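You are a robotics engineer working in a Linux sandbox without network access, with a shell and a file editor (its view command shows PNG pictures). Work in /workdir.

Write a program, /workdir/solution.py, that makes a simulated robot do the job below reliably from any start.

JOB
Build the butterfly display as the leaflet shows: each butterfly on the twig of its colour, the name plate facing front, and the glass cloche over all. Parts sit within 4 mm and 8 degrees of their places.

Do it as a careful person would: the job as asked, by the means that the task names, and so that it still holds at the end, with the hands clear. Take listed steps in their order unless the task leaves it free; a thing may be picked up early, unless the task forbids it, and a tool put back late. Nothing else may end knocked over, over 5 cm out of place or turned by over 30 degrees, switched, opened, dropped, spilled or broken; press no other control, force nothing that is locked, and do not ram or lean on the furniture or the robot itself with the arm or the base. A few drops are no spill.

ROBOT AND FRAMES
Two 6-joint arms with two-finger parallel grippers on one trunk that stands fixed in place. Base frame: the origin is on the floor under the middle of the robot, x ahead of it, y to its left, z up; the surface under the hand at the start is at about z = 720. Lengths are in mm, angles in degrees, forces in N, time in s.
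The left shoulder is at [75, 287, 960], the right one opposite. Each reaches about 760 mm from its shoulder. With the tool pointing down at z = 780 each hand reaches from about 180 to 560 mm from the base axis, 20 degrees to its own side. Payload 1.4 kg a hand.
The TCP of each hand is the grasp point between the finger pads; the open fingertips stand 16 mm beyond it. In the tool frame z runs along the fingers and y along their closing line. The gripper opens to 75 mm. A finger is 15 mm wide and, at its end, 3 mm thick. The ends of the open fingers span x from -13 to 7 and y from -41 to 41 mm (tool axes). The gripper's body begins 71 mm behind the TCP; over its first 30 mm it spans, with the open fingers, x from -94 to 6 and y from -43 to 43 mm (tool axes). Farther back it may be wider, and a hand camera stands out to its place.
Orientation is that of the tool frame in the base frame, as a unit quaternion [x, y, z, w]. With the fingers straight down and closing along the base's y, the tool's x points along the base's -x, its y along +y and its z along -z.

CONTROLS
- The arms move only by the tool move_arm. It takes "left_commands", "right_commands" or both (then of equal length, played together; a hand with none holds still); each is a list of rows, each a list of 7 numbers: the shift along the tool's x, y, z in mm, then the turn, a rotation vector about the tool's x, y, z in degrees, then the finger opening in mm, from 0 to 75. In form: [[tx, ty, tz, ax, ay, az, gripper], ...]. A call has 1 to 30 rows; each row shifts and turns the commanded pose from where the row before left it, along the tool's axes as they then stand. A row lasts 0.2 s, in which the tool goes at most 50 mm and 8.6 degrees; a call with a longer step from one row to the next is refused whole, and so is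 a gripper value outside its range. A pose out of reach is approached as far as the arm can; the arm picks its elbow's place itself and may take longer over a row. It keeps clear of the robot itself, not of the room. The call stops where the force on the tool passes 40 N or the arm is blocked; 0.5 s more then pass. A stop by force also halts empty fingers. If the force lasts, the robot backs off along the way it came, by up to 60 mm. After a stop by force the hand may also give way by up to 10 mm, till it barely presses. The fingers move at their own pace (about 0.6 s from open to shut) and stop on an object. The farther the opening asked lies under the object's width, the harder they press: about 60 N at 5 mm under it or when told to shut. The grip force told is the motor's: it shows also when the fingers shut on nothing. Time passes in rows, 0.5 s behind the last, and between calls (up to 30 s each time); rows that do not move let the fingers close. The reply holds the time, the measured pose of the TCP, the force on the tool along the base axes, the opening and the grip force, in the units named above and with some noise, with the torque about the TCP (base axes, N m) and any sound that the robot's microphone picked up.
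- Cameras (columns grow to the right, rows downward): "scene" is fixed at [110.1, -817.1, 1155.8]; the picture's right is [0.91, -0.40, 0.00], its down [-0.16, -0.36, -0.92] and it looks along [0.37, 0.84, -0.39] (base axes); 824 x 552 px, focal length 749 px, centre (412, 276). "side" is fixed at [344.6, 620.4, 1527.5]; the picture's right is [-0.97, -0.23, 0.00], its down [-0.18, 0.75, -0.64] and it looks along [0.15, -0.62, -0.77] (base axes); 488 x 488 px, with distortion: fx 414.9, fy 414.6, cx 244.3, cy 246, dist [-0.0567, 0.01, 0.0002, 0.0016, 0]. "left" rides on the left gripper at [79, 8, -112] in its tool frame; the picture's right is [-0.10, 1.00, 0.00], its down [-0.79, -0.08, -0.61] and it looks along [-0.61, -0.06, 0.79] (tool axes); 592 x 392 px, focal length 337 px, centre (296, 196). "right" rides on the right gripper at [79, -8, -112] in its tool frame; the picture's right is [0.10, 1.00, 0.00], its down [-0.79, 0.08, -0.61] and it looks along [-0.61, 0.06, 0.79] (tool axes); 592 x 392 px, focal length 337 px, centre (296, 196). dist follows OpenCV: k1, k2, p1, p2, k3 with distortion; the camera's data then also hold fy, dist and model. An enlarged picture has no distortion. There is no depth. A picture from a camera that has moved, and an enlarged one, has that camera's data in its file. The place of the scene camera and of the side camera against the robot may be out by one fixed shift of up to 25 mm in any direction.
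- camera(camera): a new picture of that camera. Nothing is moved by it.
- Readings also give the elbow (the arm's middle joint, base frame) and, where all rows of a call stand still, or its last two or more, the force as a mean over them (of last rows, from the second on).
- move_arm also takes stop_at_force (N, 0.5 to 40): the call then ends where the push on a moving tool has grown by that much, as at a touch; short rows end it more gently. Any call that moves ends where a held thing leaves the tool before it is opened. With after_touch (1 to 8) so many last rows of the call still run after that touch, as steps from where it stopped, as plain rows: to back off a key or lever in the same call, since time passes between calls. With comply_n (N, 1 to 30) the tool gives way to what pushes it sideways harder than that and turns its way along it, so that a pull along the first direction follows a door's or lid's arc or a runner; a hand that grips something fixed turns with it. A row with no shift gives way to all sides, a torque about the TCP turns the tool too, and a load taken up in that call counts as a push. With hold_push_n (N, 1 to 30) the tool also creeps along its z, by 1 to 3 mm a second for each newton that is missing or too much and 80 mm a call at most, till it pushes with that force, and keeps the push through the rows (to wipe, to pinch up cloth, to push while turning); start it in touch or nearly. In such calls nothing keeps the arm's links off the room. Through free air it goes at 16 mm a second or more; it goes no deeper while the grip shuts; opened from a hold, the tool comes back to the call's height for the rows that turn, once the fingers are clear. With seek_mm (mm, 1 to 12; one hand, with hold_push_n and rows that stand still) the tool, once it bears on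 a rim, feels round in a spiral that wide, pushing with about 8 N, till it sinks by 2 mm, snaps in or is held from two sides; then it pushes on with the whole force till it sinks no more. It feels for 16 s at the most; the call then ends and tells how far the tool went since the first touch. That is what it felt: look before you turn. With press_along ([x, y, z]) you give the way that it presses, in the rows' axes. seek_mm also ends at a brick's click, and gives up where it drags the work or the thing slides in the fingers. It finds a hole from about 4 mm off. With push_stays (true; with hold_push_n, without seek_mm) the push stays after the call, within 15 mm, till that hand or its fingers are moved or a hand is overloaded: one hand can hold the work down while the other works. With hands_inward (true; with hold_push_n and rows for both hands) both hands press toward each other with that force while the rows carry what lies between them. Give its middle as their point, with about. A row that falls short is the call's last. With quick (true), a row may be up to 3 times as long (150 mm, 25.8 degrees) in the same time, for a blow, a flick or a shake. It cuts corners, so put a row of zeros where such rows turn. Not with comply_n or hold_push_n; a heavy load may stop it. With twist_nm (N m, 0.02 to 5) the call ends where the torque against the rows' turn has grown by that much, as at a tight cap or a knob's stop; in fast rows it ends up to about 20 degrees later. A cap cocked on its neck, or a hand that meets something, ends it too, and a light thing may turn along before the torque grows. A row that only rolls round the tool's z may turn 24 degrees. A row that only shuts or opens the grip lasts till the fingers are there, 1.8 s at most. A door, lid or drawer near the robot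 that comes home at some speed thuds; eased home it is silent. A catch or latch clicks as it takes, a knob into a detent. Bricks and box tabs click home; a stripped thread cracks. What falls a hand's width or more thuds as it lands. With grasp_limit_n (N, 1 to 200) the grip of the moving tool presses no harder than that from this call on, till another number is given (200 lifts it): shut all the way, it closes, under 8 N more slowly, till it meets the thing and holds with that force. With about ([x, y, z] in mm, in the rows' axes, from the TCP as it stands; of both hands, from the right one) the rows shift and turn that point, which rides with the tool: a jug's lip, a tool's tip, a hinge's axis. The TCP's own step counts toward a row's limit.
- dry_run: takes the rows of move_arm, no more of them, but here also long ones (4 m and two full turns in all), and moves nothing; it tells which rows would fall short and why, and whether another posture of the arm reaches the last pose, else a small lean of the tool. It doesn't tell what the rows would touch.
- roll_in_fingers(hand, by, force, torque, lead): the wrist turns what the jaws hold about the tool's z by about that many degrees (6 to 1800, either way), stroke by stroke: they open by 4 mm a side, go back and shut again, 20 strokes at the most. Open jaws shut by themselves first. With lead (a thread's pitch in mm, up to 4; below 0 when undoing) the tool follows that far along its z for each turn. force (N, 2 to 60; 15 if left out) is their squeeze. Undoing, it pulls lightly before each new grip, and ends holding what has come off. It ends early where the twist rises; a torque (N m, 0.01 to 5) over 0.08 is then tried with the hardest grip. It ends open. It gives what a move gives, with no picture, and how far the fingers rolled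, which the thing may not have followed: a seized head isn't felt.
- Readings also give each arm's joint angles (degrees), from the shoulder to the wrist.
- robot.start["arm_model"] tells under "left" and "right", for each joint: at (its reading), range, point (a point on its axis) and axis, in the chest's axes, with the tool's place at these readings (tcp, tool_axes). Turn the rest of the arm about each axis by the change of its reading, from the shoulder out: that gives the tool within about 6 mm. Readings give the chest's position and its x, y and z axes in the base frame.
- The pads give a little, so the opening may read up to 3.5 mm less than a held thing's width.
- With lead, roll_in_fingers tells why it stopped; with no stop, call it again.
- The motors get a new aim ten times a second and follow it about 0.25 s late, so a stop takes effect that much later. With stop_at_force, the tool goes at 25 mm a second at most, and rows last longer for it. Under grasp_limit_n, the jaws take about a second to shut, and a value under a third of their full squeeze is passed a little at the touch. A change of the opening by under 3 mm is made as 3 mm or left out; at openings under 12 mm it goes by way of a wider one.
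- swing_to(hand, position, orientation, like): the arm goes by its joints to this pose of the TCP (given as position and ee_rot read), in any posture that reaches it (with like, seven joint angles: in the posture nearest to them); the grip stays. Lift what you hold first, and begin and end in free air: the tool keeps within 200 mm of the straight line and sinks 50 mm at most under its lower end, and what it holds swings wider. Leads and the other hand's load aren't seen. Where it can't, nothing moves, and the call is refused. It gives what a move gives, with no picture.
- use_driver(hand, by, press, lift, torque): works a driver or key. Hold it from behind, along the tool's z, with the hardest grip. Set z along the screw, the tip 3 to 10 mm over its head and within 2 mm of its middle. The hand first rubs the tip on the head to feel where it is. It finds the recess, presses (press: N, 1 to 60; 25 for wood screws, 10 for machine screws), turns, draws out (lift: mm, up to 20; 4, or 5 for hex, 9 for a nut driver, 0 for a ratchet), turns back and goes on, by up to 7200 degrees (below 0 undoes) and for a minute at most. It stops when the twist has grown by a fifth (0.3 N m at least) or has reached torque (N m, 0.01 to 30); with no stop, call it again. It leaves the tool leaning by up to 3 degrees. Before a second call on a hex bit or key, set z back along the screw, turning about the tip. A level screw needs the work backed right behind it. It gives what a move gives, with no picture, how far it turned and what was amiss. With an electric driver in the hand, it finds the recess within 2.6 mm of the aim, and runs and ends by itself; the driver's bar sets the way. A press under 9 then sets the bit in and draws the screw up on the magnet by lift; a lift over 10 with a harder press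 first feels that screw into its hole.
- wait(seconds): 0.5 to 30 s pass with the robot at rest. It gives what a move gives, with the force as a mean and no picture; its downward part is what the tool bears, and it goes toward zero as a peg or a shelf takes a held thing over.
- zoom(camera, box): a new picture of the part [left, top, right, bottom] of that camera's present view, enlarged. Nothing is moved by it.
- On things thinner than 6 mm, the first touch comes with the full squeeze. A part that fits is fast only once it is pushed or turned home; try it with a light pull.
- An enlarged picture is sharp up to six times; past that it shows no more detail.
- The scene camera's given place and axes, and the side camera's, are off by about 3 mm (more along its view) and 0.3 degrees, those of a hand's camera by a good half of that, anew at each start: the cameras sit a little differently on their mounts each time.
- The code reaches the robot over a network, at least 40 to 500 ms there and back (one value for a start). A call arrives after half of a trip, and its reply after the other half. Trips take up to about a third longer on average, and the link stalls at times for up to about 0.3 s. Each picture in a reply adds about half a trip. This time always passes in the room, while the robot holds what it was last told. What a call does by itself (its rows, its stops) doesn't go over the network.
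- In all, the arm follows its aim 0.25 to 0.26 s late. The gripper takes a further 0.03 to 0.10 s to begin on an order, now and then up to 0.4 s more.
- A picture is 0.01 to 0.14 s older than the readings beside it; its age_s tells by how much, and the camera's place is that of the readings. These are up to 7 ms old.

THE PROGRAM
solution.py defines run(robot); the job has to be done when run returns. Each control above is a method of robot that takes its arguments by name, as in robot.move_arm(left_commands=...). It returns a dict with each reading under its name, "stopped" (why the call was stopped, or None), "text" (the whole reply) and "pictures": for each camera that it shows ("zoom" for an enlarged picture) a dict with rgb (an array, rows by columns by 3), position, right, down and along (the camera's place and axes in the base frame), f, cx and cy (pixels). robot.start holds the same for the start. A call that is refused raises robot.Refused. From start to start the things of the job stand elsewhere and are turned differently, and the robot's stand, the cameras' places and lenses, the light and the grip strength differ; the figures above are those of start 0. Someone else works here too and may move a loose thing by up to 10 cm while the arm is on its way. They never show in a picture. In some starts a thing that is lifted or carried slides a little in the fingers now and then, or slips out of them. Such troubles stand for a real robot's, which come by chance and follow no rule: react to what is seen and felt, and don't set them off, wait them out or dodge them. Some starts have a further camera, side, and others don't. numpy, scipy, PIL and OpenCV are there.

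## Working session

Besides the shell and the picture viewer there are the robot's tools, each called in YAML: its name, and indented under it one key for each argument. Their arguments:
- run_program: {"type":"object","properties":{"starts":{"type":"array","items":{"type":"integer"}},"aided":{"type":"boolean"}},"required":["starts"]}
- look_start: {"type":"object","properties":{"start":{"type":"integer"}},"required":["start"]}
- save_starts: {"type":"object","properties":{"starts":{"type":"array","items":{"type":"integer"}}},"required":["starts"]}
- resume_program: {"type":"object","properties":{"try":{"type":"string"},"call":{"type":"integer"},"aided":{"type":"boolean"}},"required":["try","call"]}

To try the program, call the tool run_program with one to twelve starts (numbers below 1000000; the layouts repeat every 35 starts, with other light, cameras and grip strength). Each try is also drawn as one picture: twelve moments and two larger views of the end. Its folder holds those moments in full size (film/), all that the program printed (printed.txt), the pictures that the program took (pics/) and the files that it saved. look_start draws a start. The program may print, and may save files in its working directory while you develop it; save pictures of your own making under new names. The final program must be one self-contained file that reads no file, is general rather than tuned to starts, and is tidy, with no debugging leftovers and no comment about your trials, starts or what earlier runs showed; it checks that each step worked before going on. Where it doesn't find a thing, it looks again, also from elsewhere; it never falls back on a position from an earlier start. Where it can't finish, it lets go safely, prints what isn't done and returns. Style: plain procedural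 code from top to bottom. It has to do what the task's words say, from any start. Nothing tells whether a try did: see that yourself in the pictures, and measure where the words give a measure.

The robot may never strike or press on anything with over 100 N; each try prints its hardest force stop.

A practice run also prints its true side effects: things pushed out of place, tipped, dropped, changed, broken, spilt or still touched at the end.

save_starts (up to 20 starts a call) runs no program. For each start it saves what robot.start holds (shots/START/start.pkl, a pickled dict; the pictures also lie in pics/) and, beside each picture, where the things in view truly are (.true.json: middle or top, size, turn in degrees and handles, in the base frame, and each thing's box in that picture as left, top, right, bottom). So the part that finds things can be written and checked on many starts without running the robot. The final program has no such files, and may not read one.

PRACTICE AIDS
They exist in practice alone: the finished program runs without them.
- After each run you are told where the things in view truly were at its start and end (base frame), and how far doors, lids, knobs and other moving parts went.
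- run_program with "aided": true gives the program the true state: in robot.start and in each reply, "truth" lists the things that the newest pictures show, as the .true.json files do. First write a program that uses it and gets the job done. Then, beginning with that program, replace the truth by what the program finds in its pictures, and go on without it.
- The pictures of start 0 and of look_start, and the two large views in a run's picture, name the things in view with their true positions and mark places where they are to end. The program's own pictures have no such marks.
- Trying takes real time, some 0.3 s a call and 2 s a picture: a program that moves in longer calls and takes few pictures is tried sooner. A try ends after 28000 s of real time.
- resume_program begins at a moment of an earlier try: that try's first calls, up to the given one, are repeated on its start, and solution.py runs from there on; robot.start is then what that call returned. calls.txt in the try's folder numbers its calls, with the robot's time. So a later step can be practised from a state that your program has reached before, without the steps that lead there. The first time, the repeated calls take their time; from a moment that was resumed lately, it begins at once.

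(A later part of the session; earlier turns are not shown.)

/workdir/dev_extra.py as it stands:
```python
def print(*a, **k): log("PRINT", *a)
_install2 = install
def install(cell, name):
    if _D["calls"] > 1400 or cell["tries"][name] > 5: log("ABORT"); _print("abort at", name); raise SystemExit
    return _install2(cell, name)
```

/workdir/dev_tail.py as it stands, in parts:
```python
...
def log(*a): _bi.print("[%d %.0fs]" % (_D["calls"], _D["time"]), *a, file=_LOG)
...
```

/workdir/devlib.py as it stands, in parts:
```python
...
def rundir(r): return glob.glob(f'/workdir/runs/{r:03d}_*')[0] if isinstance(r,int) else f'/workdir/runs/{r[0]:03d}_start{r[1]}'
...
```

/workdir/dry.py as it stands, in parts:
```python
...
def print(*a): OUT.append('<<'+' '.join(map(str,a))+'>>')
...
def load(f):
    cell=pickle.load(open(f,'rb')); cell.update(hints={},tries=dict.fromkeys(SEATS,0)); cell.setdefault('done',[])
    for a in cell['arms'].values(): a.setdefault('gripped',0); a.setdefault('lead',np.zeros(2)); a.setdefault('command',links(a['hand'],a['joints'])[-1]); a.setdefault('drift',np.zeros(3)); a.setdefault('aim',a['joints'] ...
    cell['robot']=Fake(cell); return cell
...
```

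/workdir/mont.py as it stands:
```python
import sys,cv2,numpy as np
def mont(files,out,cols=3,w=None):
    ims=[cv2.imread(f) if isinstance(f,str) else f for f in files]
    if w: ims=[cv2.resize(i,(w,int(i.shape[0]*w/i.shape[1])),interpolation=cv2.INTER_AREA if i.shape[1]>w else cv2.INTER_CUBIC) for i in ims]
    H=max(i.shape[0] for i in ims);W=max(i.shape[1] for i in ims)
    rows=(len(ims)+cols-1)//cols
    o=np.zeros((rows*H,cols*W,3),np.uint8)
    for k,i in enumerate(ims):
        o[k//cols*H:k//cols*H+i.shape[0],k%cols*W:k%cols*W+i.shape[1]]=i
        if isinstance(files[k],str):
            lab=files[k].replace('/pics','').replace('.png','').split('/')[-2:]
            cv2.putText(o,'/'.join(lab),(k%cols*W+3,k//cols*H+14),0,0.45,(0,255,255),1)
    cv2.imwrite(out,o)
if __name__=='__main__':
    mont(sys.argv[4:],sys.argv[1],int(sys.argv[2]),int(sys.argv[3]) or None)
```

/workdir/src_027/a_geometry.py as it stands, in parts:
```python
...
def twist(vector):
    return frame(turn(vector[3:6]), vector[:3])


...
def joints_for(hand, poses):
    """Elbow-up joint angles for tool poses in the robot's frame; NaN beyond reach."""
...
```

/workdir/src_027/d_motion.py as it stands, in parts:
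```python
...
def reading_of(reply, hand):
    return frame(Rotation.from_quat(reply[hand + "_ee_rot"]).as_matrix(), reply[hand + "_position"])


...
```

```bash
cd /workdir && cat src/g_planning.py
```

```text
# ---------------------------------------------------------------- planning

def grips_for(*holds):
    """Ways to hold a part, from (point, width, fingertips' reach past it, cost, headings, pitches)."""
    rows = np.array([(*point, width, bite, cost + abs(pitch) / 15, yaw, pitch)
                     for point, width, bite, cost, headings, pitches in holds
                     for yaw in headings for pitch in pitches], float)
    width, bite, cost, yaw, pitch = rows[:, 3:].T
    return dict(tools=shift(rows[:, :3]) @ pointing(yaw, pitch) @ shift(np.outer(bite - 16, UP)),
                widths=width, costs=cost)


def sleeve_holds(sleeves):
    return [((*polar(radius, angle), top - 5), 12.2, 3, 6 * (radius > 0), range(0, 360, 15), range(-135, 136, 15))
            for radius, angle, top in sleeves.values()]


AROUND, LEANS, FINE_LEANS = range(0, 360, 10), range(-130, 131, 10), range(-130, 131, 5)
GRIPS = {
    "fir cone": grips_for(((0, 0, 23), 20.6, 5, 0, AROUND, LEANS),
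                          ((0, 0, 17), 20, 4, 3, AROUND, [*range(-150, -89, 5), *range(90, 151, 5)])),
    "toadstool": grips_for(((0, 0, 33), 25, 5, 0, AROUND, LEANS),
                           ((0, 0, 17), 12.5, 3, 0, AROUND, [*range(-170, -89, 10), *range(90, 181, 10)])),
    "snail": grips_for(((0, 0, 20), 22, 6, 0, AROUND, LEANS), ((0, 0, 20), 22, 4, 3, AROUND, LEANS)),
    "name plate": grips_for(((0, 0, 22), 5, 5, 0, (90, -90), FINE_LEANS),
                            ((0, 0, 20), 56, -1, 8, (0, 180), FINE_LEANS),
                            ((0, 0, 20), 56, -4, 9, (0, 180), FINE_LEANS)),
    "lower branch": grips_for(((0, 0, 52), 27, 8, 0, AROUND, LEANS), *sleeve_holds(LOWER_SLEEVES)),
    "upper branch": grips_for(((0, 0, 47), 19, 5, 2, AROUND, LEANS), *sleeve_holds(UPPER_SLEEVES)),
    "cloche": grips_for(((0, 0, 202), 26, 7, 0, AROUND, range(-90, 91, 5))),
    **dict.fromkeys(BUTTERFLIES, grips_for(*[
        ((0, 0, height), 12, bite, cost + extra, headings, FINE_LEANS)
        for height, bite, cost in ((17, 2, 0), (18.5, 2, 1), (18, 0, 2))
        for headings, extra in (((90, -90), 0), ((79, 101, -79, -101), 1.5), ((0, 12, -12, 180, 168, -168), 6))])),
}
# what each part sits on, where on that, and how deep it goes in
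SEATS = {
    **{name: ("base", shift(*at, -8.7), 8.7) for name, at in RINGS.items()},
    "name plate": ("base", shift(SLOT_X, 0, -9), 9),
    "lower branch": ("base", shift(TRUNK_X, 0, -13.3), 13.3),
    "upper branch": ("lower branch", shift(0, 0, 50.2), 13.8),
    **{colour + " butterfly": (host, shift(*polar(radius, angle), top - 12), 12)
       for host, sleeves in (("lower branch", LOWER_SLEEVES), ("upper branch", UPPER_SLEEVES))
       for colour, (radius, angle, top) in sleeves.items()},
    "cloche": ("base", shift(0, 0, -8.3), 7),
}
ROUND = (*RINGS, "cloche")
LYING_TILT = {"lower branch": 35, "upper branch": 0, "fir cone": 90, "snail": 90, "toadstool": 76}
# the holders on the tray that take each part, and the steps in degrees in which it fits them
SOCKETS = {"name plate": (HOLDERS["name plate"], 180),
           **dict.fromkeys(STANDS, (shift([(*at, -32) for at in STANDS.values()]), 90)),
           **{name: (HOLDERS[name], 20) for name in BUTTERFLIES}}
BACK_OFF, LIFT, CLOCHE_LIFT, SPARE_OPENING = 45.0, 35.0, 200.0, 14.0
TIGHTEST, NEVER = -2.5, -999.0


def seat_of(cell, name):
    host, place, _ = SEATS[name]
    return cell["poses"][host] @ place


def true_seat(cell, name):
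    """A part's seat with each branch in the middle of its play."""
    host, place, _ = SEATS[name]
    return (true_seat(cell, host) if host in STANDS else cell["poses"][host]) @ place


def yaws_of(cell, name):
    """By how much a part is turned in its seat, and by how much against the base."""
    return turn_of(inv(np.array([seat_of(cell, name), true_seat(cell, name)])) @ cell["poses"][name])[:, 2]


def reach_merits(cell, name, pose, tools):
    """For each hand and grip, 0 or less: how far the joints stay from their limits at this pose."""
    tools = pose @ tools
    above = np.flatnonzero((tools[:, 2, :3] @ HAND_CORNERS.T).min(axis=1) + tools[:, 2, 3] > TABLE)
    lift = shift(0, 0, CLOCHE_LIFT if name == "cloche" else LIFT)
    stages = np.array([tools[above], tools[above] @ shift(0, 0, -BACK_OFF), lift @ tools[above]])
    merits = np.full((2, len(tools)), NEVER)
    for side, hand in enumerate(HANDS):
        room = joint_room(rough_joints(cell["arms"][hand], stages)).min(axis=0)
        merits[side, above] = np.where(room > 1, np.minimum(room, 12) - 12, NEVER)
    return merits


def fits_hand(name, tool, width):
    """Whether the shut hand touches a part only with its pads."""
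    own = apply(inv(tool), SHAPES[name]["cloud"])
    return all(depth_in(piece, own - place[:3, 3]).max() < -0.1 for piece, place in hand_pieces(width + 2))


def gap_at(arm, tool, width, cloud):
    """The least gap round the shut hand at a pose, and round the open hand on its way there."""
    gap = 6.0
    for back, spare in ((0, 0), (0, SPARE_OPENING), (BACK_OFF / 3, SPARE_OPENING), (BACK_OFF, SPARE_OPENING)):
        if gap > TIGHTEST:
            joints = motor_joints(arm, tool @ shift(0, 0, -back))
            if joint_room(joints) < 0:
                return NEVER
            pieces = arm_pieces(arm, joints, width + spare)
            gap = min(gap, clearance(pieces if spare else pieces[:8], cloud, 6))
    return gap


def rocked(pose, yaws, tilts, yaw_cost):
    """A butterfly's pose turned on its pin and tipped toward the robot, each with its cost."""
    return [(shift(pose[:3, 3]) @ shift(0, 0, 10) @ spin(1, -tilt) @ shift(0, 0, -10) @ frame(pose[:3, :3])
             @ spin(2, yaw), yaw_cost * abs(yaw) + 1.5 * tilt) for yaw in yaws for tilt in tilts]


def starts_for(name, pose):
    """The poses that the grip may be aimed at, each with its cost."""
    return rocked(pose, (0,), (0, 4), 0) if name in BUTTERFLIES and tilt_of(pose) < 15 else [(pose, 0)]


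def ends_for(name, seat):
    """The poses in which a part may go into its seat, each with its cost."""
    if name in BUTTERFLIES:
        return rocked(seat, (0, -3, 3), (0, 2), 2.5)
    return [(pose, 0) for pose in (seat @ UPRIGHTS if name in ROUND else [seat])]


def free_spots(cloud, radius):
    """Up to eight points of the tray, well apart, with more than this radius free round them."""
    spots, found = sheet((-150, -420, 0), (270, 0, 0), (0, 840, 0), 15), []
    free = cKDTree(cloud[:2, (cloud[2] < 100) & (cloud[2] > TRAY + 1)].T).query(spots[:, :2])[0]
    while len(found) < 8 and free.max() > radius:
        found.append(spots[free.argmax()])
        free[norm(spots - found[-1]) < 90] = 0
    return found


def stopovers(cell, name, pose, cloud):
    """Where a part can be set down to be gripped anew: free holders and free places on the tray."""
    others = np.array([middle_of(other, place)[:2] for other, place in cell["poses"].items() if other != name])
    holders, step = SOCKETS.get(name, ((), 360))
    found = [place @ spin(2, yaw) for place in holders if norm(others - place[:2, 3]).min() > 40
             for yaw in range(0, 360, step)]
    attitudes = [frame(pose[:3, :3])] if name not in HOLDERS or tilt_of(pose) > 45 else []
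    attitudes += [spin(1, LYING_TILT[name])] if name in LYING_TILT else []
    for spot in free_spots(cloud, SHAPES[name]["radius"] + 3):
        for attitude, yaw in itertools.product(attitudes, range(0, 360, 20)):
            placed = shift(spot) @ spin(2, yaw) @ attitude @ shift(-SHAPES[name]["middle"])
            found.append(shift(0, 0, -height_over_floor(name, placed)) @ placed)
    return [(pose, 0) for pose in found]


def best_chain(merits, stages):
    """The best (from pose, to pose, grip) moves through stages of poses, with their merit."""
    totals, choices = np.zeros(len(stages[0])), []
    for here, there in zip(stages, stages[1:]):
        held = totals[:, None] + merits[here]
        placed = held.max(axis=0) + merits[there]
        grips, totals = placed.argmax(axis=1), placed.max(axis=1)
        choices.append((here, there, held[:, grips].argmax(axis=0), grips))
    index, chain = totals.argmax(), []
    for here, there, origins, grips in choices[::-1]:
        chain.insert(0, (here[origins[index]], there[index], grips[index]))
        index = origins[index]
    return totals.max(), chain


def plan(cell, name, regrip=False):
    """The next move of a part: into its seat, or to a stopover if no one grip will do; None if there is none.

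    The more often the part has been tried, the more chance has a say in the grip.
    """
    cloud, holder = obstacles(cell, cell["arms"]["left"], [name]), holder_of(cell, name)
    tools, widths, costs = (GRIPS[name][key] for key in ("tools", "widths", "costs"))
    costs = costs + RANDOM.uniform(0, 6 * max(cell["tries"][name] - 1, 0), len(costs))
    if holder:
        tools, widths, costs = np.r_[[inv(holder["held"])], tools], np.r_[holder["width"], widths], np.r_[0, costs]
    now = held_pose(holder) if holder else cell["poses"][name]
    now = shift(0, 0, max(-height_over_floor(name, now), 0)) @ now
    poses, merits, checked = [], np.zeros((0, 2 * len(tools)), np.float32), set()

    def add(options):
        nonlocal merits
        poses.extend(pose for pose, _ in options)
        rows = [(reach_merits(cell, name, pose, tools) - cost - costs / 2).ravel() for pose, cost in options]
        merits = np.vstack([merits, *rows], dtype=np.float32)
        return np.arange(len(poses) - len(options), len(poses))

    def check(row, column):
        side, grip = divmod(column, len(tools))
        checked.add((row, column))
        if not (holder and grip == 0) and not fits_hand(name, tools[grip], widths[grip]):
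            merits[:, [grip, grip + len(tools)]] = NEVER
            return False
        gap = gap_at(cell["arms"][HANDS[side]], poses[row] @ tools[grip], widths[grip], cloud)
        merits[row, column] += 1 - 0.4 * (6 - gap) ** 2 + 8 * min(gap, 0) if gap > TIGHTEST else NEVER
        return gap > TIGHTEST

    def solve(stages):
        for effort in range(2500):
            merit, chain = best_chain(merits, stages)
            fresh = [(row, grip) for *rows, grip in chain for row in rows if (row, grip) not in checked]
            if merit < NEVER / 2 or not fresh:
                return merit - 20 * len(chain), chain
            if all(check(row, grip) for row, grip in fresh):
                for row, grip in fresh:
                    merits[row, grip] += effort / 100
        return NEVER, []

    starts, ends = add(starts_for(name, now)), add(ends_for(name, seat_of(cell, name)))
    if holder:
        column = HANDS.index(holder["hand"]) * len(tools)
        merits[:, len(tools) - column] = merits[starts] = NEVER
        merits[0, column] = 0
        checked.add((0, column))
    merit, chain = (NEVER, []) if regrip else solve([starts, ends])
    if merit < -55 and not (merit > NEVER / 2 and (holder or name in HOLDERS)):
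        stops = add(stopovers(cell, name, now, cloud))
        if holder:
            merits[stops, len(tools) - column] = NEVER
        for count in (1, 2):
            if len(stops) and merit < -55 - 45 * (count - 1):
                merit, chain = max((merit, chain), solve([starts] + [stops] * count + [ends]))
        if holder and len(stops) and merit < NEVER / 2:
            merit, chain = solve([starts, stops])
    if merit < NEVER / 2:
        return None
    start, end, column = chain[0]
    side, grip = divmod(column, len(tools))
    return dict(hand=HANDS[side], tool=tools[grip], width=widths[grip], aim=inv(now) @ poses[start],
                end=poses[end], final=end in ends, merit=merit)
```

```bash
cd /workdir && W=700 C=2 python3 sh.py 27 41 883 886 f10 f11; grep -n "cloche" src/b_shapes.py; grep -h "plan cloche" runs/02[4-7]_start*/log.txt | cut -c1-140
```

```text
189:    "cloche": shape([lathe([(7, 190), (13, 195), (13, 207), (6, 212.5)], "knob", rough=0.4),
233:    return [(piece, pose) for piece in SHAPES[name]["pieces"] if name != "cloche"]
[768 1357s] plan cloche merit -2 left [  3  -3 200] y-40 p65  (0.3s)
[812 1236s] plan cloche merit -2 left [  3  -3 200] y-40 p65  (0.3s)
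[800 1309s] plan cloche merit -2 left [  3  -3 200] y-40 p65  (0.3s)
[803 1131s] plan cloche merit -2 left [  2  -4 200] y-60 p65  (0.3s)
[882 1296s] plan cloche merit -3 left [  2  -4 200] y-60 p70  (0.3s)
[972 1420s] plan cloche merit -3 left [  2  -4 200] y-60 p70  (0.3s)
[816 1466s] plan cloche merit -3 left [  2  -4 201] y-60 p75  (0.3s)
[904 1616s] plan cloche merit 1 left [  4  -8 203] y-60 p74  (0.3s)
[833 1280s] plan cloche merit -3 left [  2  -4 200] y-60 p70  (0.3s)
[1048 1382s] plan cloche merit -3 left [  4  -3 201] y-40 p75  (0.3s)
[892 1178s] plan cloche merit -3 left [  2  -4 201] y-60 p75  (0.3s)
[861 1245s] plan cloche merit -3 left [  4  -2 200] y-30 p70  (0.3s)
[880 1467s] plan cloche merit -2 left [  3   3 200] y40 p60  (0.3s)
[873 1428s] plan cloche merit -2 left [  3  -3 200] y-50 p65  (0.4s)
[830 1210s] plan cloche merit -2 left [  4  -2 200] y-30 p65  (0.3s)
[837 1266s] plan cloche merit -3 left [  4  -3 200] y-40 p70  (0.3s)
```

View /workdir/v/a.png

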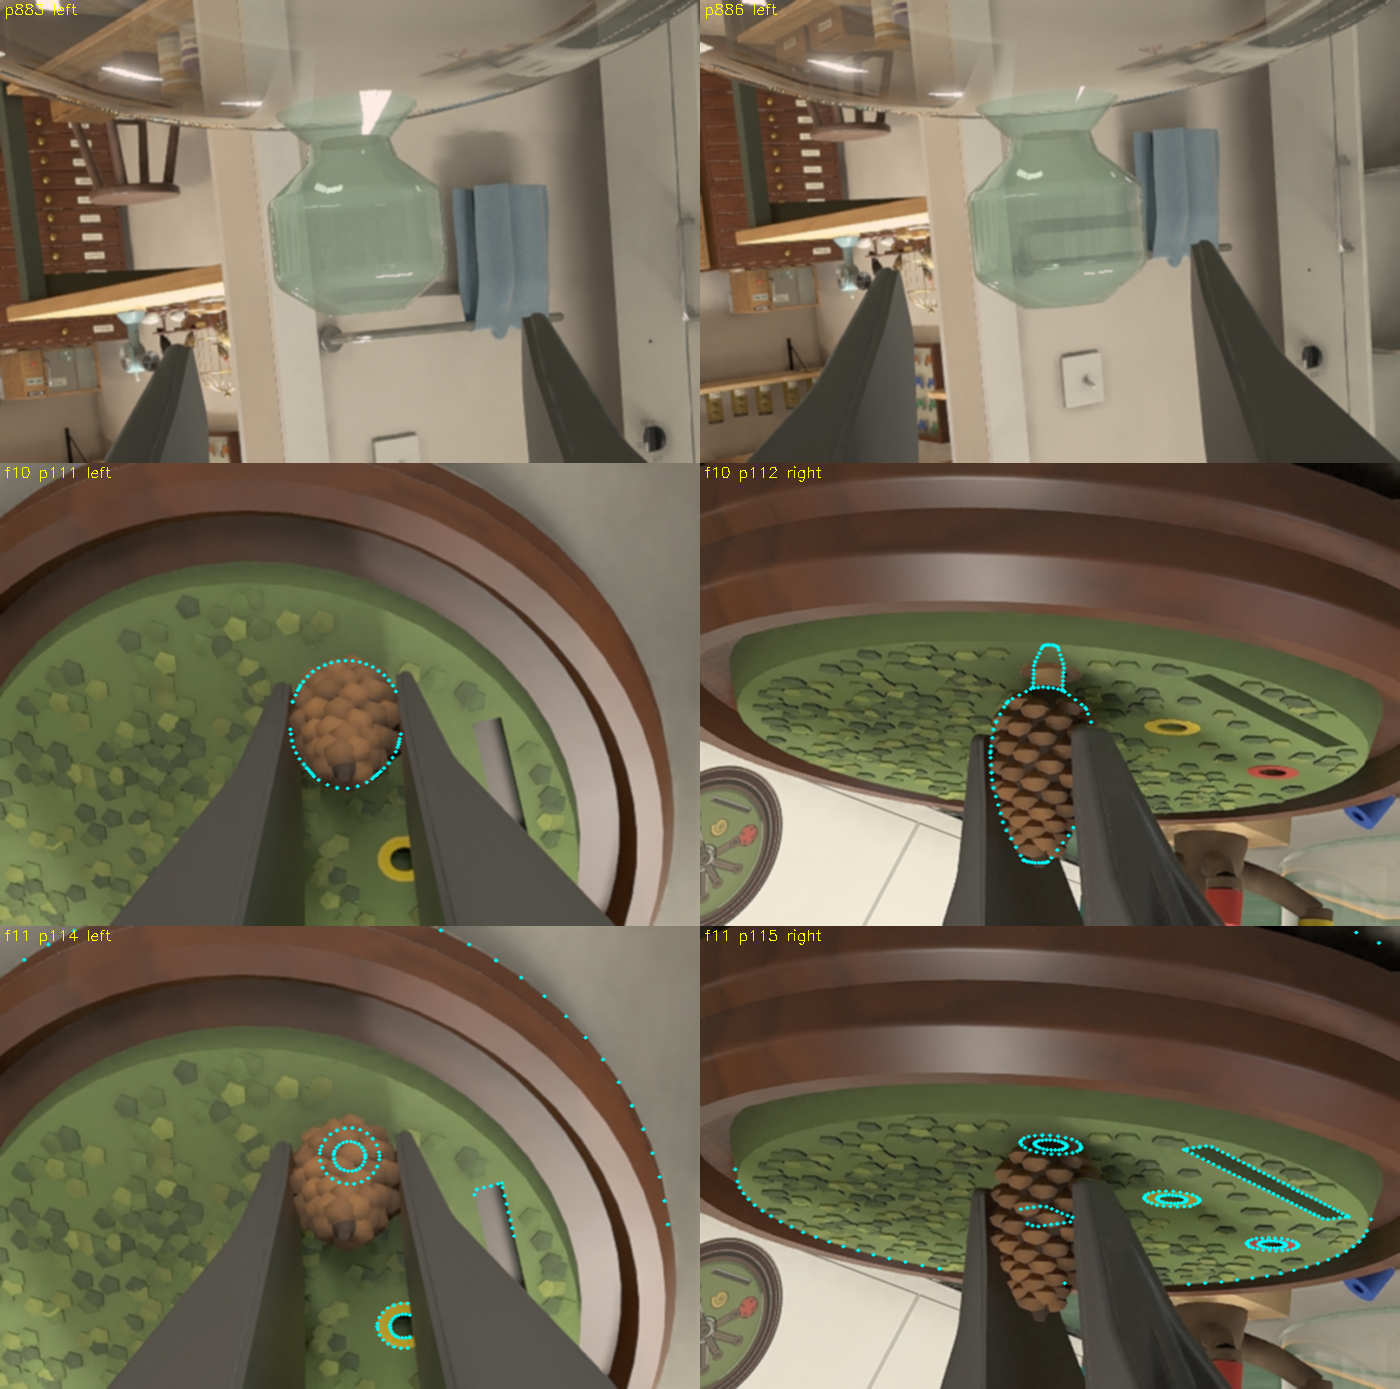

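```bash
cd /workdir && grep -h " ! " runs/0*_start*/log.txt | sed -E 's/^\[[0-9]+ [0-9]+s\] //; s/[0-9]+(\.[0-9]+)?/N/g; s/left|right/H/g' | cut -c1-260 | sort | uniq -c | sort -rn | head -20; cat dev_tail.py | head -120
```

```text
     22    ! H None ["H hand out of reach, approached as far as the arm can: row N (row N: the arm would meet the robot's body; short by N mm and N degrees)"]
      9    ! H stopped in row N (H hand): the force on the tool passed its limit at N N (the readings are from after the stop); the commanded pose is now the measured one []
      4    ! H stopped in row N (H hand): it sank and bears again, or is held from two sides; the commanded pose is now the measured one []
      4    ! H None ['heard: thud']
      3    ! H None ['H hand out of reach, approached as far as the arm can: row N (row N: joint N at its end (N is at the shoulder); short by N mm and N degrees)']
      2    ! H stopped in row N (H hand): the held thing H the tool; the commanded pose is now the measured one []
      2    ! H None ['H hand out of reach, approached as far as the arm can: row N (row N: the arm would meet the other arm; short by N mm and N degrees)']
      1    ! H stopped in row N (H hand): the arm was blocked; the commanded pose is now the measured one ['H hand out of reach, approached as far as the arm can: row N (row N: joint N at its end (N is at the shoulder); short by N mm and N degrees)']
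      1    ! H None ['heard: thud, thud']


# ======================================================= development logging
import pickle as _pk, time as _tm, traceback as _tb, os as _os
np.set_printoptions(precision=2, suppress=True, linewidth=200)
_D = dict(n=0, calls=0, t0=_tm.time(), time=0, cell=None)
_LOG = open("log.txt", "w", buffering=1)
import builtins as _bi
def log(*a): _bi.print("[%d %.0fs]" % (_D["calls"], _D["time"]), *a, file=_LOG)
def _show(pose): return np.r_[pose[:3, 3], turn_of(pose)]
class _Proxy:
    def __init__(s, r): s.r = r; s.start = r.start; s.Refused = r.Refused
    def __getattr__(s, name):
        def f(**k):
            r = getattr(s.r, name)(**k); _D["calls"] += 1; _D["reply"] = r; _D["time"] = r.get("time", _D["time"])
            if name == "move_arm":
                h = "left" if "left_commands" in k else "right"
                _D.setdefault("moves", []).append((_D["calls"], h, k, {a: b for a, b in r.items() if a != "pictures"}, _D["cell"]["arms"][h]["command"].copy()))
                odd = [l for l in r["text"].split("\n") if ":" not in l or any(w in l.lower() for w in ("reach", "short", "sound", "heard", "thud", "click", "seek", "felt"))]
                if r["stopped"] or odd: log("   !", h, r["stopped"], odd)
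            return r
        return f
_PIECES = {id(p): i for i, p in enumerate([*FINGERS[-1], *FINGERS[1], *PALM, *ARM_PIECES.values()])}
_photograph = photograph
def photograph(cell, arm, point, radius):
    p = _photograph(cell, arm, point, radius); p["n"] = _D["calls"]; shot = _D["reply"]["pictures"]["zoom"]
    cv2.imwrite("p%04d.png" % p["n"], shot["rgb"][:, :, ::-1])
    _pk.dump(dict(shot={a: b for a, b in shot.items() if a != "rgb"}, pose=p["pose"], hand=arm["hand"], point=point, radius=radius, arms=cell["arms"], poses=cell["poses"],
                  blockers=[(_PIECES[id(a)], p["pose"] @ b) for a, b in p["fingers"]] + [(_PIECES[id(a)], b) for a, b in p["other_arm"]]), open("p%04d.pkl" % p["n"], "wb"))
    return p
def _trace(name, fmt):
    g = globals().get(name)
    if g is None: return
    def f(*a, **k):
        t = _tm.time()
        try: r = g(*a, **k)
        except Trouble as e: log(name, "TROUBLE", e); raise
        try: log(name, fmt(r, *a, **k), "(%.1fs)" % (_tm.time() - t))
        except Exception as e: log(name, "fmt error", repr(e))
        return r
    globals()[name] = f
def _record(pictures, name, pose):
    _D.setdefault("fits", []).append((_D["calls"], [p.get("n") for p in pictures], [dict(name=name, pose=pose)], [p["pose"] for p in pictures]))
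    return "#%d %s" % (len(_D["fits"]) - 1, [p.get("n") for p in pictures])
_fit_edges = fit_edges
def fit_edges(pictures, name, *a, **k):
    r = _fit_edges(pictures, name, *a, **k); _D["last"] = (_D.get("last", []) + [r])[-2:]; return r
def _match_text(r, cell, pictures, name, pose, doubt, slack=None):
    f = [f for f in _D["last"] if np.allclose(f["pose"], r[0])][0]
    return "%s %s %s d%s r%.2f s%.2f" % (_record(f["pictures"], name, r[0]), name, _show(r[0]).round(1), np.r_[r[0][:3, 3] - pose[:3, 3], turn_of(r[0] @ inv(pose))].round(1), r[1], f["support"])
def _reg_text(r, cell, pictures, host, blockers=()):
    if r is None: return "%s %s NONE" % (_record(pictures, host, cell["poses"][host]), host)
    c = cell["poses"][host][:3, 3]
    return "%s %s s%.2f tilt %.1f yaw %.1f %s" % (_record(r, host, cell["poses"][host]), host, _D["last"][-1]["support"], tilt_of(cell["poses"][host]), turn_of(cell["poses"][host])[2], " ".join(str((apply(a["pose"] @ inv(b["pose"]), c) - c).round(1)) for a, b in zip(r, pictures)))
_match = match
_trace("match", _match_text)
_trace("registered", _reg_text)
_trace("fit_held", lambda r, cell, pictures, name, start: "%s s%.2f d%s" % (_record(r["pictures"], name, r["pose"]).split(" [")[0], r["support"], _show(inv(start) @ r["pose"]).round(1)))
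_trace("observe", lambda r, cell, arm, host, place: "off %s drift %s" % (_show(inv(cell["poses"][host] @ place) @ r[0]).round(1), r[1].round(1)))
_trace("follow_base", lambda r, cell, pictures: "%s fit %s s%.2f" % (_show(cell["poses"]["base"]).round(1), _show(_D["last"][-1]["pose"]).round(1), _D["last"][-1]["support"]))
_guesses, _loud = guesses, match
def guesses(cell, pictures, name):
    global match
    match = _match
    try: g = _guesses(cell, pictures, name)
    finally: match = _loud
    log("guesses", name, np.array([x[1] for x in g]), (middle_of(name, g[0][0]).round(), "tilt %.0f" % tilt_of(g[0][0])) if g else None); return g
def _grip_text(T):
    y = heading(T[:, 1]) - 90; d = spin(2, -y) @ T
    return "%s y%.0f p%.0f" % ((T @ [0, 0, 14, 1])[:3].round().astype(int), wrap(y), np.degrees(np.arctan2(d[0, 2], -d[2, 2])))
_trace("plan", lambda m, cell, name, regrip=False: m and "%s merit %.0f %s %s %s" % (name, m["merit"] + 20, m["hand"], _grip_text(m["tool"]), "" if m["final"] else "STOP %s" % _show(m["end"]).round()))
_trace("take", lambda r, cell, name, move: "width %.1f" % cell["arms"][move["hand"]]["width"])
_trace("sink", lambda r, cell, arm, host, place, entry: "%s" % (held_pose(arm)[:3, 3] - (cell["poses"][host] @ place)[:3, 3]).round(1))
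_trace("is_seated", lambda r, cell, name: "%s %s %s" % (name, r, _show(inv(seat_of(cell, name)) @ cell["poses"][name]).round(1)))
for _n in ("put", "locate", "set_down", "review"): _trace(_n, lambda r, *a, **k: "")
_install = install
def install(cell, name):
    _pk.dump({k: v for k, v in cell.items() if k != "robot"}, open("cp%04d.pkl" % _D["calls"], "wb")); log("=====", name)
    return _install(cell, name)
_print = _bi.print
def print(*a, **k):
    if "file" not in k: log("PRINT", *a)
    _print(*a, **k)
_trace("calibrate", lambda r, cell, arm: (r, arm["hand"], arm["offsets"], arm["lead"], _show(arm["mount"]), _show(inv(arm["lens"]) @ arm["camera"])))
_new_arm = new_arm
_send = send
def send(cell, *a, **k):
    _D["cell"] = cell
    return _send(cell, *a, **k)
exec(open("/workdir/dev_extra.py").read())
_run = run
def run(robot):
    try: _run(_Proxy(robot))
    except SystemExit: pass
    except Exception: log(_tb.format_exc()); print(_tb.format_exc().strip().split("\n")[-1])
    finally:
        _pk.dump({k: _D.get(k) for k in ("fits", "moves")}, open("log.pkl", "wb"))
        print("calls", _D["calls"], "robot time %.0f" % _D["time"], "real %.0f" % (_tm.time() - _D["t0"]), "cpu %.0f" % _tm.process_time(), "rss", __import__("resource").getrusage(0).ru_maxrss // 1024)
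```

```bash
cd /workdir && cat mvs.py; cat dev_extra.py | head -60; cat build.py; cat ed_.py
```

```text
# mvs.py RUN START from to : tool readings per move
exec(open('/workdir/devlib.py').read())
r=tuple(map(int,sys.argv[1:3])); a,b=map(int,sys.argv[3:5])
L=pickle.load(open(rundir(r)+'/log.pkl','rb')); ns=numbers(r); m=meta(r,[n for n in ns if n<=a][-1])
for call,h,k,rep,cmd in L['moves']:
    if a<=call<=b:
        arm=m['arms'][h]; j=joints_for(h,reading_of(rep,h)); jc=joints_for(h,cmd); T=true_tool(arm,j); Tc=true_tool(arm,jc)
        print(call,h[0],len(k[h+'_commands']),'cmd',Tc[:3,3].round(1),'at',T[:3,3].round(1),'z',T[:3,2].round(2),'lag',(jc-j).round(1),'j',j.round().astype(int),'F',np.round(rep[h+'_contact_force']).astype(int),'w',rep[h+'_width'],rep['stopped'] or '')
def print(*a, **k): log("PRINT", *a)
_install2 = install
def install(cell, name):
    if _D["calls"] > 1400 or cell["tries"][name] > 5: log("ABORT"); _print("abort at", name); raise SystemExit
    return _install2(cell, name)
# build.py [final] [resume RUN START CALL]
import glob,sys,base64
s=''.join(open(f).read() for f in sorted(glob.glob('/workdir/src/*.py')))
if 'final' not in sys.argv:
    extra=open('/workdir/dev_extra.py').read()
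    if 'resume' in sys.argv:
        r,st,c=map(int,sys.argv[sys.argv.index('resume')+1:][:3])
        f=glob.glob(f'/workdir/runs/{r:03d}_start{st}*/cp{c:04d}.pkl')[0]
        extra+=f'\nimport base64\ndef prepare(cell):\n    cell.update(_pk.loads(base64.b64decode({base64.b64encode(open(f,"rb").read())!r}))); _D["calls"]={c}; _D["cell"]=cell\n    for a in cell["arms"].values(): a.setdefault("gripped",0); a.setdefault("lead",np.zeros(2)); a.setdefault("drift",np.zeros(3)); a.setdefault("aim",joints_for(a["hand"],a["command"])); a.setdefault("friction",np.zeros(6)); a.setdefault("watched",np.zeros(3))\n'
        extra+='def new_arm(*a): return None\n'
    s+=open('/workdir/dev_tail.py').read().replace('exec(open("/workdir/dev_extra.py").read())',extra)
open('/workdir/solution.py','w').write(s); print(len(s.split('\n')),'lines')
def sub(f,a,b,n=1):
    f='/workdir/'+f if not f.startswith('/') else f
    s=open(f).read(); assert s.count(a)>=1,(f,a); open(f,'w').write(s.replace(a,b) if n==0 else s.replace(a,b,n))
A,B,C,D,E_,F,G,H,Z=['src/'+x+'.py' for x in 'a_geometry b_shapes c_vision d_motion e_looking f_finding g_planning h_handling z_main'.split()]
def func(f,name,text):
    import re
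    f='/workdir/'+f; s=open(f).read(); a=s.index('def '+name+'('); m=re.search(r'\n\n\n(?=\S)',s[a:]); b=a+m.start() if m else len(s.rstrip('\n'))
    open(f,'w').write(s[:a]+text.strip('\n')+s[b:])
```

```bash
cd /workdir && export OMP_NUM_THREADS=1; grep -l "left the tool" runs/0*_start*/log.txt; grep "thud" runs/0*_start*/log.txt | cut -c1-100; grep "robot's body" runs/02[3-7]_start*/log.txt | cut -c1-220; cat > /tmp/t.py <<'E'
exec(open('/workdir/devlib.py').read())
L=pickle.load(open(rundir((27,41))+'/log.pkl','rb'))
M={m[0]:m for m in L['moves']}
c=reading_of(M[892][3],'left')
print(M[892][3]['text'][:400])
for n in (893,894,895):
    for row in M[n][2]['left_commands']: c=c@twist(np.array(row[:6]))
    print(n,(joints_for('left',c)-joints_for('left',reading_of(M[n][3],'left'))).round(2))
import glob,re
for d in sorted(glob.glob('/workdir/runs/02[5-7]_start*')):
    L=pickle.load(open(d+'/log.pkl','rb'))
    g=[m for m in L['moves'] if m[2].get('grasp_limit_n')==40][-1]
    nxt=[m for m in L['moves'] if m[0]>g[0] and m[1]==g[1]][:3]
    print(d[-11:],g[3][g[1]+'_width'],g[3][g[1]+'_gripper_force'],[m[3][g[1]+'_width'] for m in nxt], 'full',[m[3][m[1]+'_gripper_force'] for m in L['moves'] if m[2].get('grasp_limit_n')==200][-2:])
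E
python3 /tmp/t.py
```

```text
runs/021_start3/log.txt
runs/027_start41/log.txt
runs/016_start9/log.txt:[211 338s]    ! left None ['heard: thud']
runs/017_start18/log.txt:[1814 2657s]    ! right None ['heard: thud, thud']
runs/017_start18/log.txt:[2086 3178s]    ! left None ['heard: thud']
runs/017_start7/log.txt:[584 1022s]    ! right None ['heard: thud']
runs/020_start15/log.txt:[255 405s]    ! left None ['heard: thud']
runs/025_start11/log.txt:[58 109s]    ! left None ["left hand out of reach, approached as far as the arm can: row 10 (row 10: the arm would meet the robot's body; short by 13.0 mm and 7.0 degrees)"]
runs/025_start14/log.txt:[103 196s]    ! left None ["left hand out of reach, approached as far as the arm can: row 12 (row 12: the arm would meet the robot's body; short by 14.0 mm and 1.0 degrees)"]
runs/025_start22/log.txt:[58 89s]    ! left None ["left hand out of reach, approached as far as the arm can: row 9 (row 9: the arm would meet the robot's body; short by 4.0 mm and 2.0 degrees)"]
runs/025_start22/log.txt:[295 514s]    ! left None ["left hand out of reach, approached as far as the arm can: row 13 (row 13: the arm would meet the robot's body; short by 43.0 mm and 4.0 degrees)"]
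runs/025_start24/log.txt:[208 331s]    ! left None ["left hand out of reach, approached as far as the arm can: row 12 (row 12: the arm would meet the robot's body; short by 7.0 mm and 1.0 degrees)"]
runs/025_start4/log.txt:[248 467s]    ! left None ["left hand out of reach, approached as far as the arm can: row 12 (row 12: the arm would meet the robot's body; short by 32.0 mm and 4.0 degrees)"]
time: 1490.3
left_position: [577.8, 401.3, 1009.1]
left_ee_rot: [-0.287, 0.767, 0.202, 0.537]
left_contact_force: [0.8, -0.7, -0.5]
left_mean force: [2.37, 0.12, -2.18]
left_moment: [0.06, 0.11, -0.06]
left_width: 0.0
left_gripper_force: 1.6
left_joint angles: [-1.1, 18.4, 0.0, 101.9, -4.8, 127.3, 15.9]
left_elbow: [163.0, 302.0, 1211.0]
right_position: [373.8, -299.8, 1152.8]
right_ee_rot: [-0.00
893 [ 0.01  0.44 -0.04 -0.11 -0.1   0.03]
894 [ 0.19 -0.04 -0.29 -0.07 -0.18  0.11]
895 [-0.01 -0.32  0.32 -0.34  0.01  0.03]
025_start11 25.0 35.0 [25.0, 25.0, 25.0] full [36.9, 36.6]
025_start14 20.3 33.8 [20.3, 20.3, 20.3] full []
025_start21 25.2 36.8 [25.2, 25.2, 25.2] full [38.1, 37.4]
025_start22 21.2 36.3 [21.2, 21.2, 21.2] full []
025_start24 4.5 32.7 [4.5, 4.5, 4.5] full []
/025_start4 25.2 36.0 [25.2, 25.2, 25.2] full [37.7, 56.1]
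026_start14 25.8 32.8 [25.8, 25.8, 25.8] full [56.1, 55.9]
026_start22 25.6 35.7 [25.6, 25.6, 25.6] full [37.4, 35.9]
026_start24 25.6 36.5 [25.4, 25.4, 25.4] full [53.9, 54.1]
026_start37 25.5 35.4 [25.5, 25.5, 25.5] full [56.1, 55.9]
026_start50 25.4 33.7 [25.4, 25.4, 25.4] full [55.5, 36.4]
026_start53 25.3 37.0 [25.3, 25.3, 25.3] full [38.2, 39.0]
027_start36 25.4 39.8 [25.4, 25.4, 25.4] full [36.0, 36.0]
027_start40 25.5 35.9 [25.5, 25.5, 25.5] full [36.6, 37.7]
027_start41 25.2 31.9 [0.0, 0.0, 0.0] full [53.8, 54.2]
027_start43 25.1 34.4 [25.1, 25.1, 25.1] full [57.0, 56.8]
027_start45 25.5 36.0 [25.5, 25.5, 25.5] full [37.8, 38.0]
027_start47 25.2 35.7 [25.2, 25.2, 25.2] full [37.2, 37.2]
```

```bash
cd /workdir; grep -B6 -A3 "left the tool" runs/021_start3/log.txt | cut -c1-200
```

```text
[133 202s] locate  (10.7s)
[133 202s] is_seated snail False [  16.8  466.7  -32.8    0.     0.  -174.9] (0.0s)
[133 202s] plan snail merit 0 left [-1  1 18] y-50 p-30  (0.2s)
[136 211s] match #17 [136] snail [ -17.2  469.   -41.8   -0.5    0.7 -174.1] d[ 0.1  2.3 -0.3  0.4  0.3  0.8] r0.82 s0.76 (0.0s)
[138 213s] match #18 [138] snail [ -17.4  468.6  -41.5   -0.4    0.8 -174.1] d[-0.2 -0.4  0.3  0.1 -0.1 -0. ] r0.80 s0.78 (0.0s)
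[138 213s] is_seated snail False [  16.6  468.6  -32.8   -0.4    0.8 -174.1] (0.0s)
[144 220s]    ! left stopped in row 3 (left hand): the held thing left the tool; the commanded pose is now the measured one []
[144 220s] take TROUBLE it is not in the fingers
[144 220s] PRINT snail: it is not in the fingers
[144 220s] ===== snail
```

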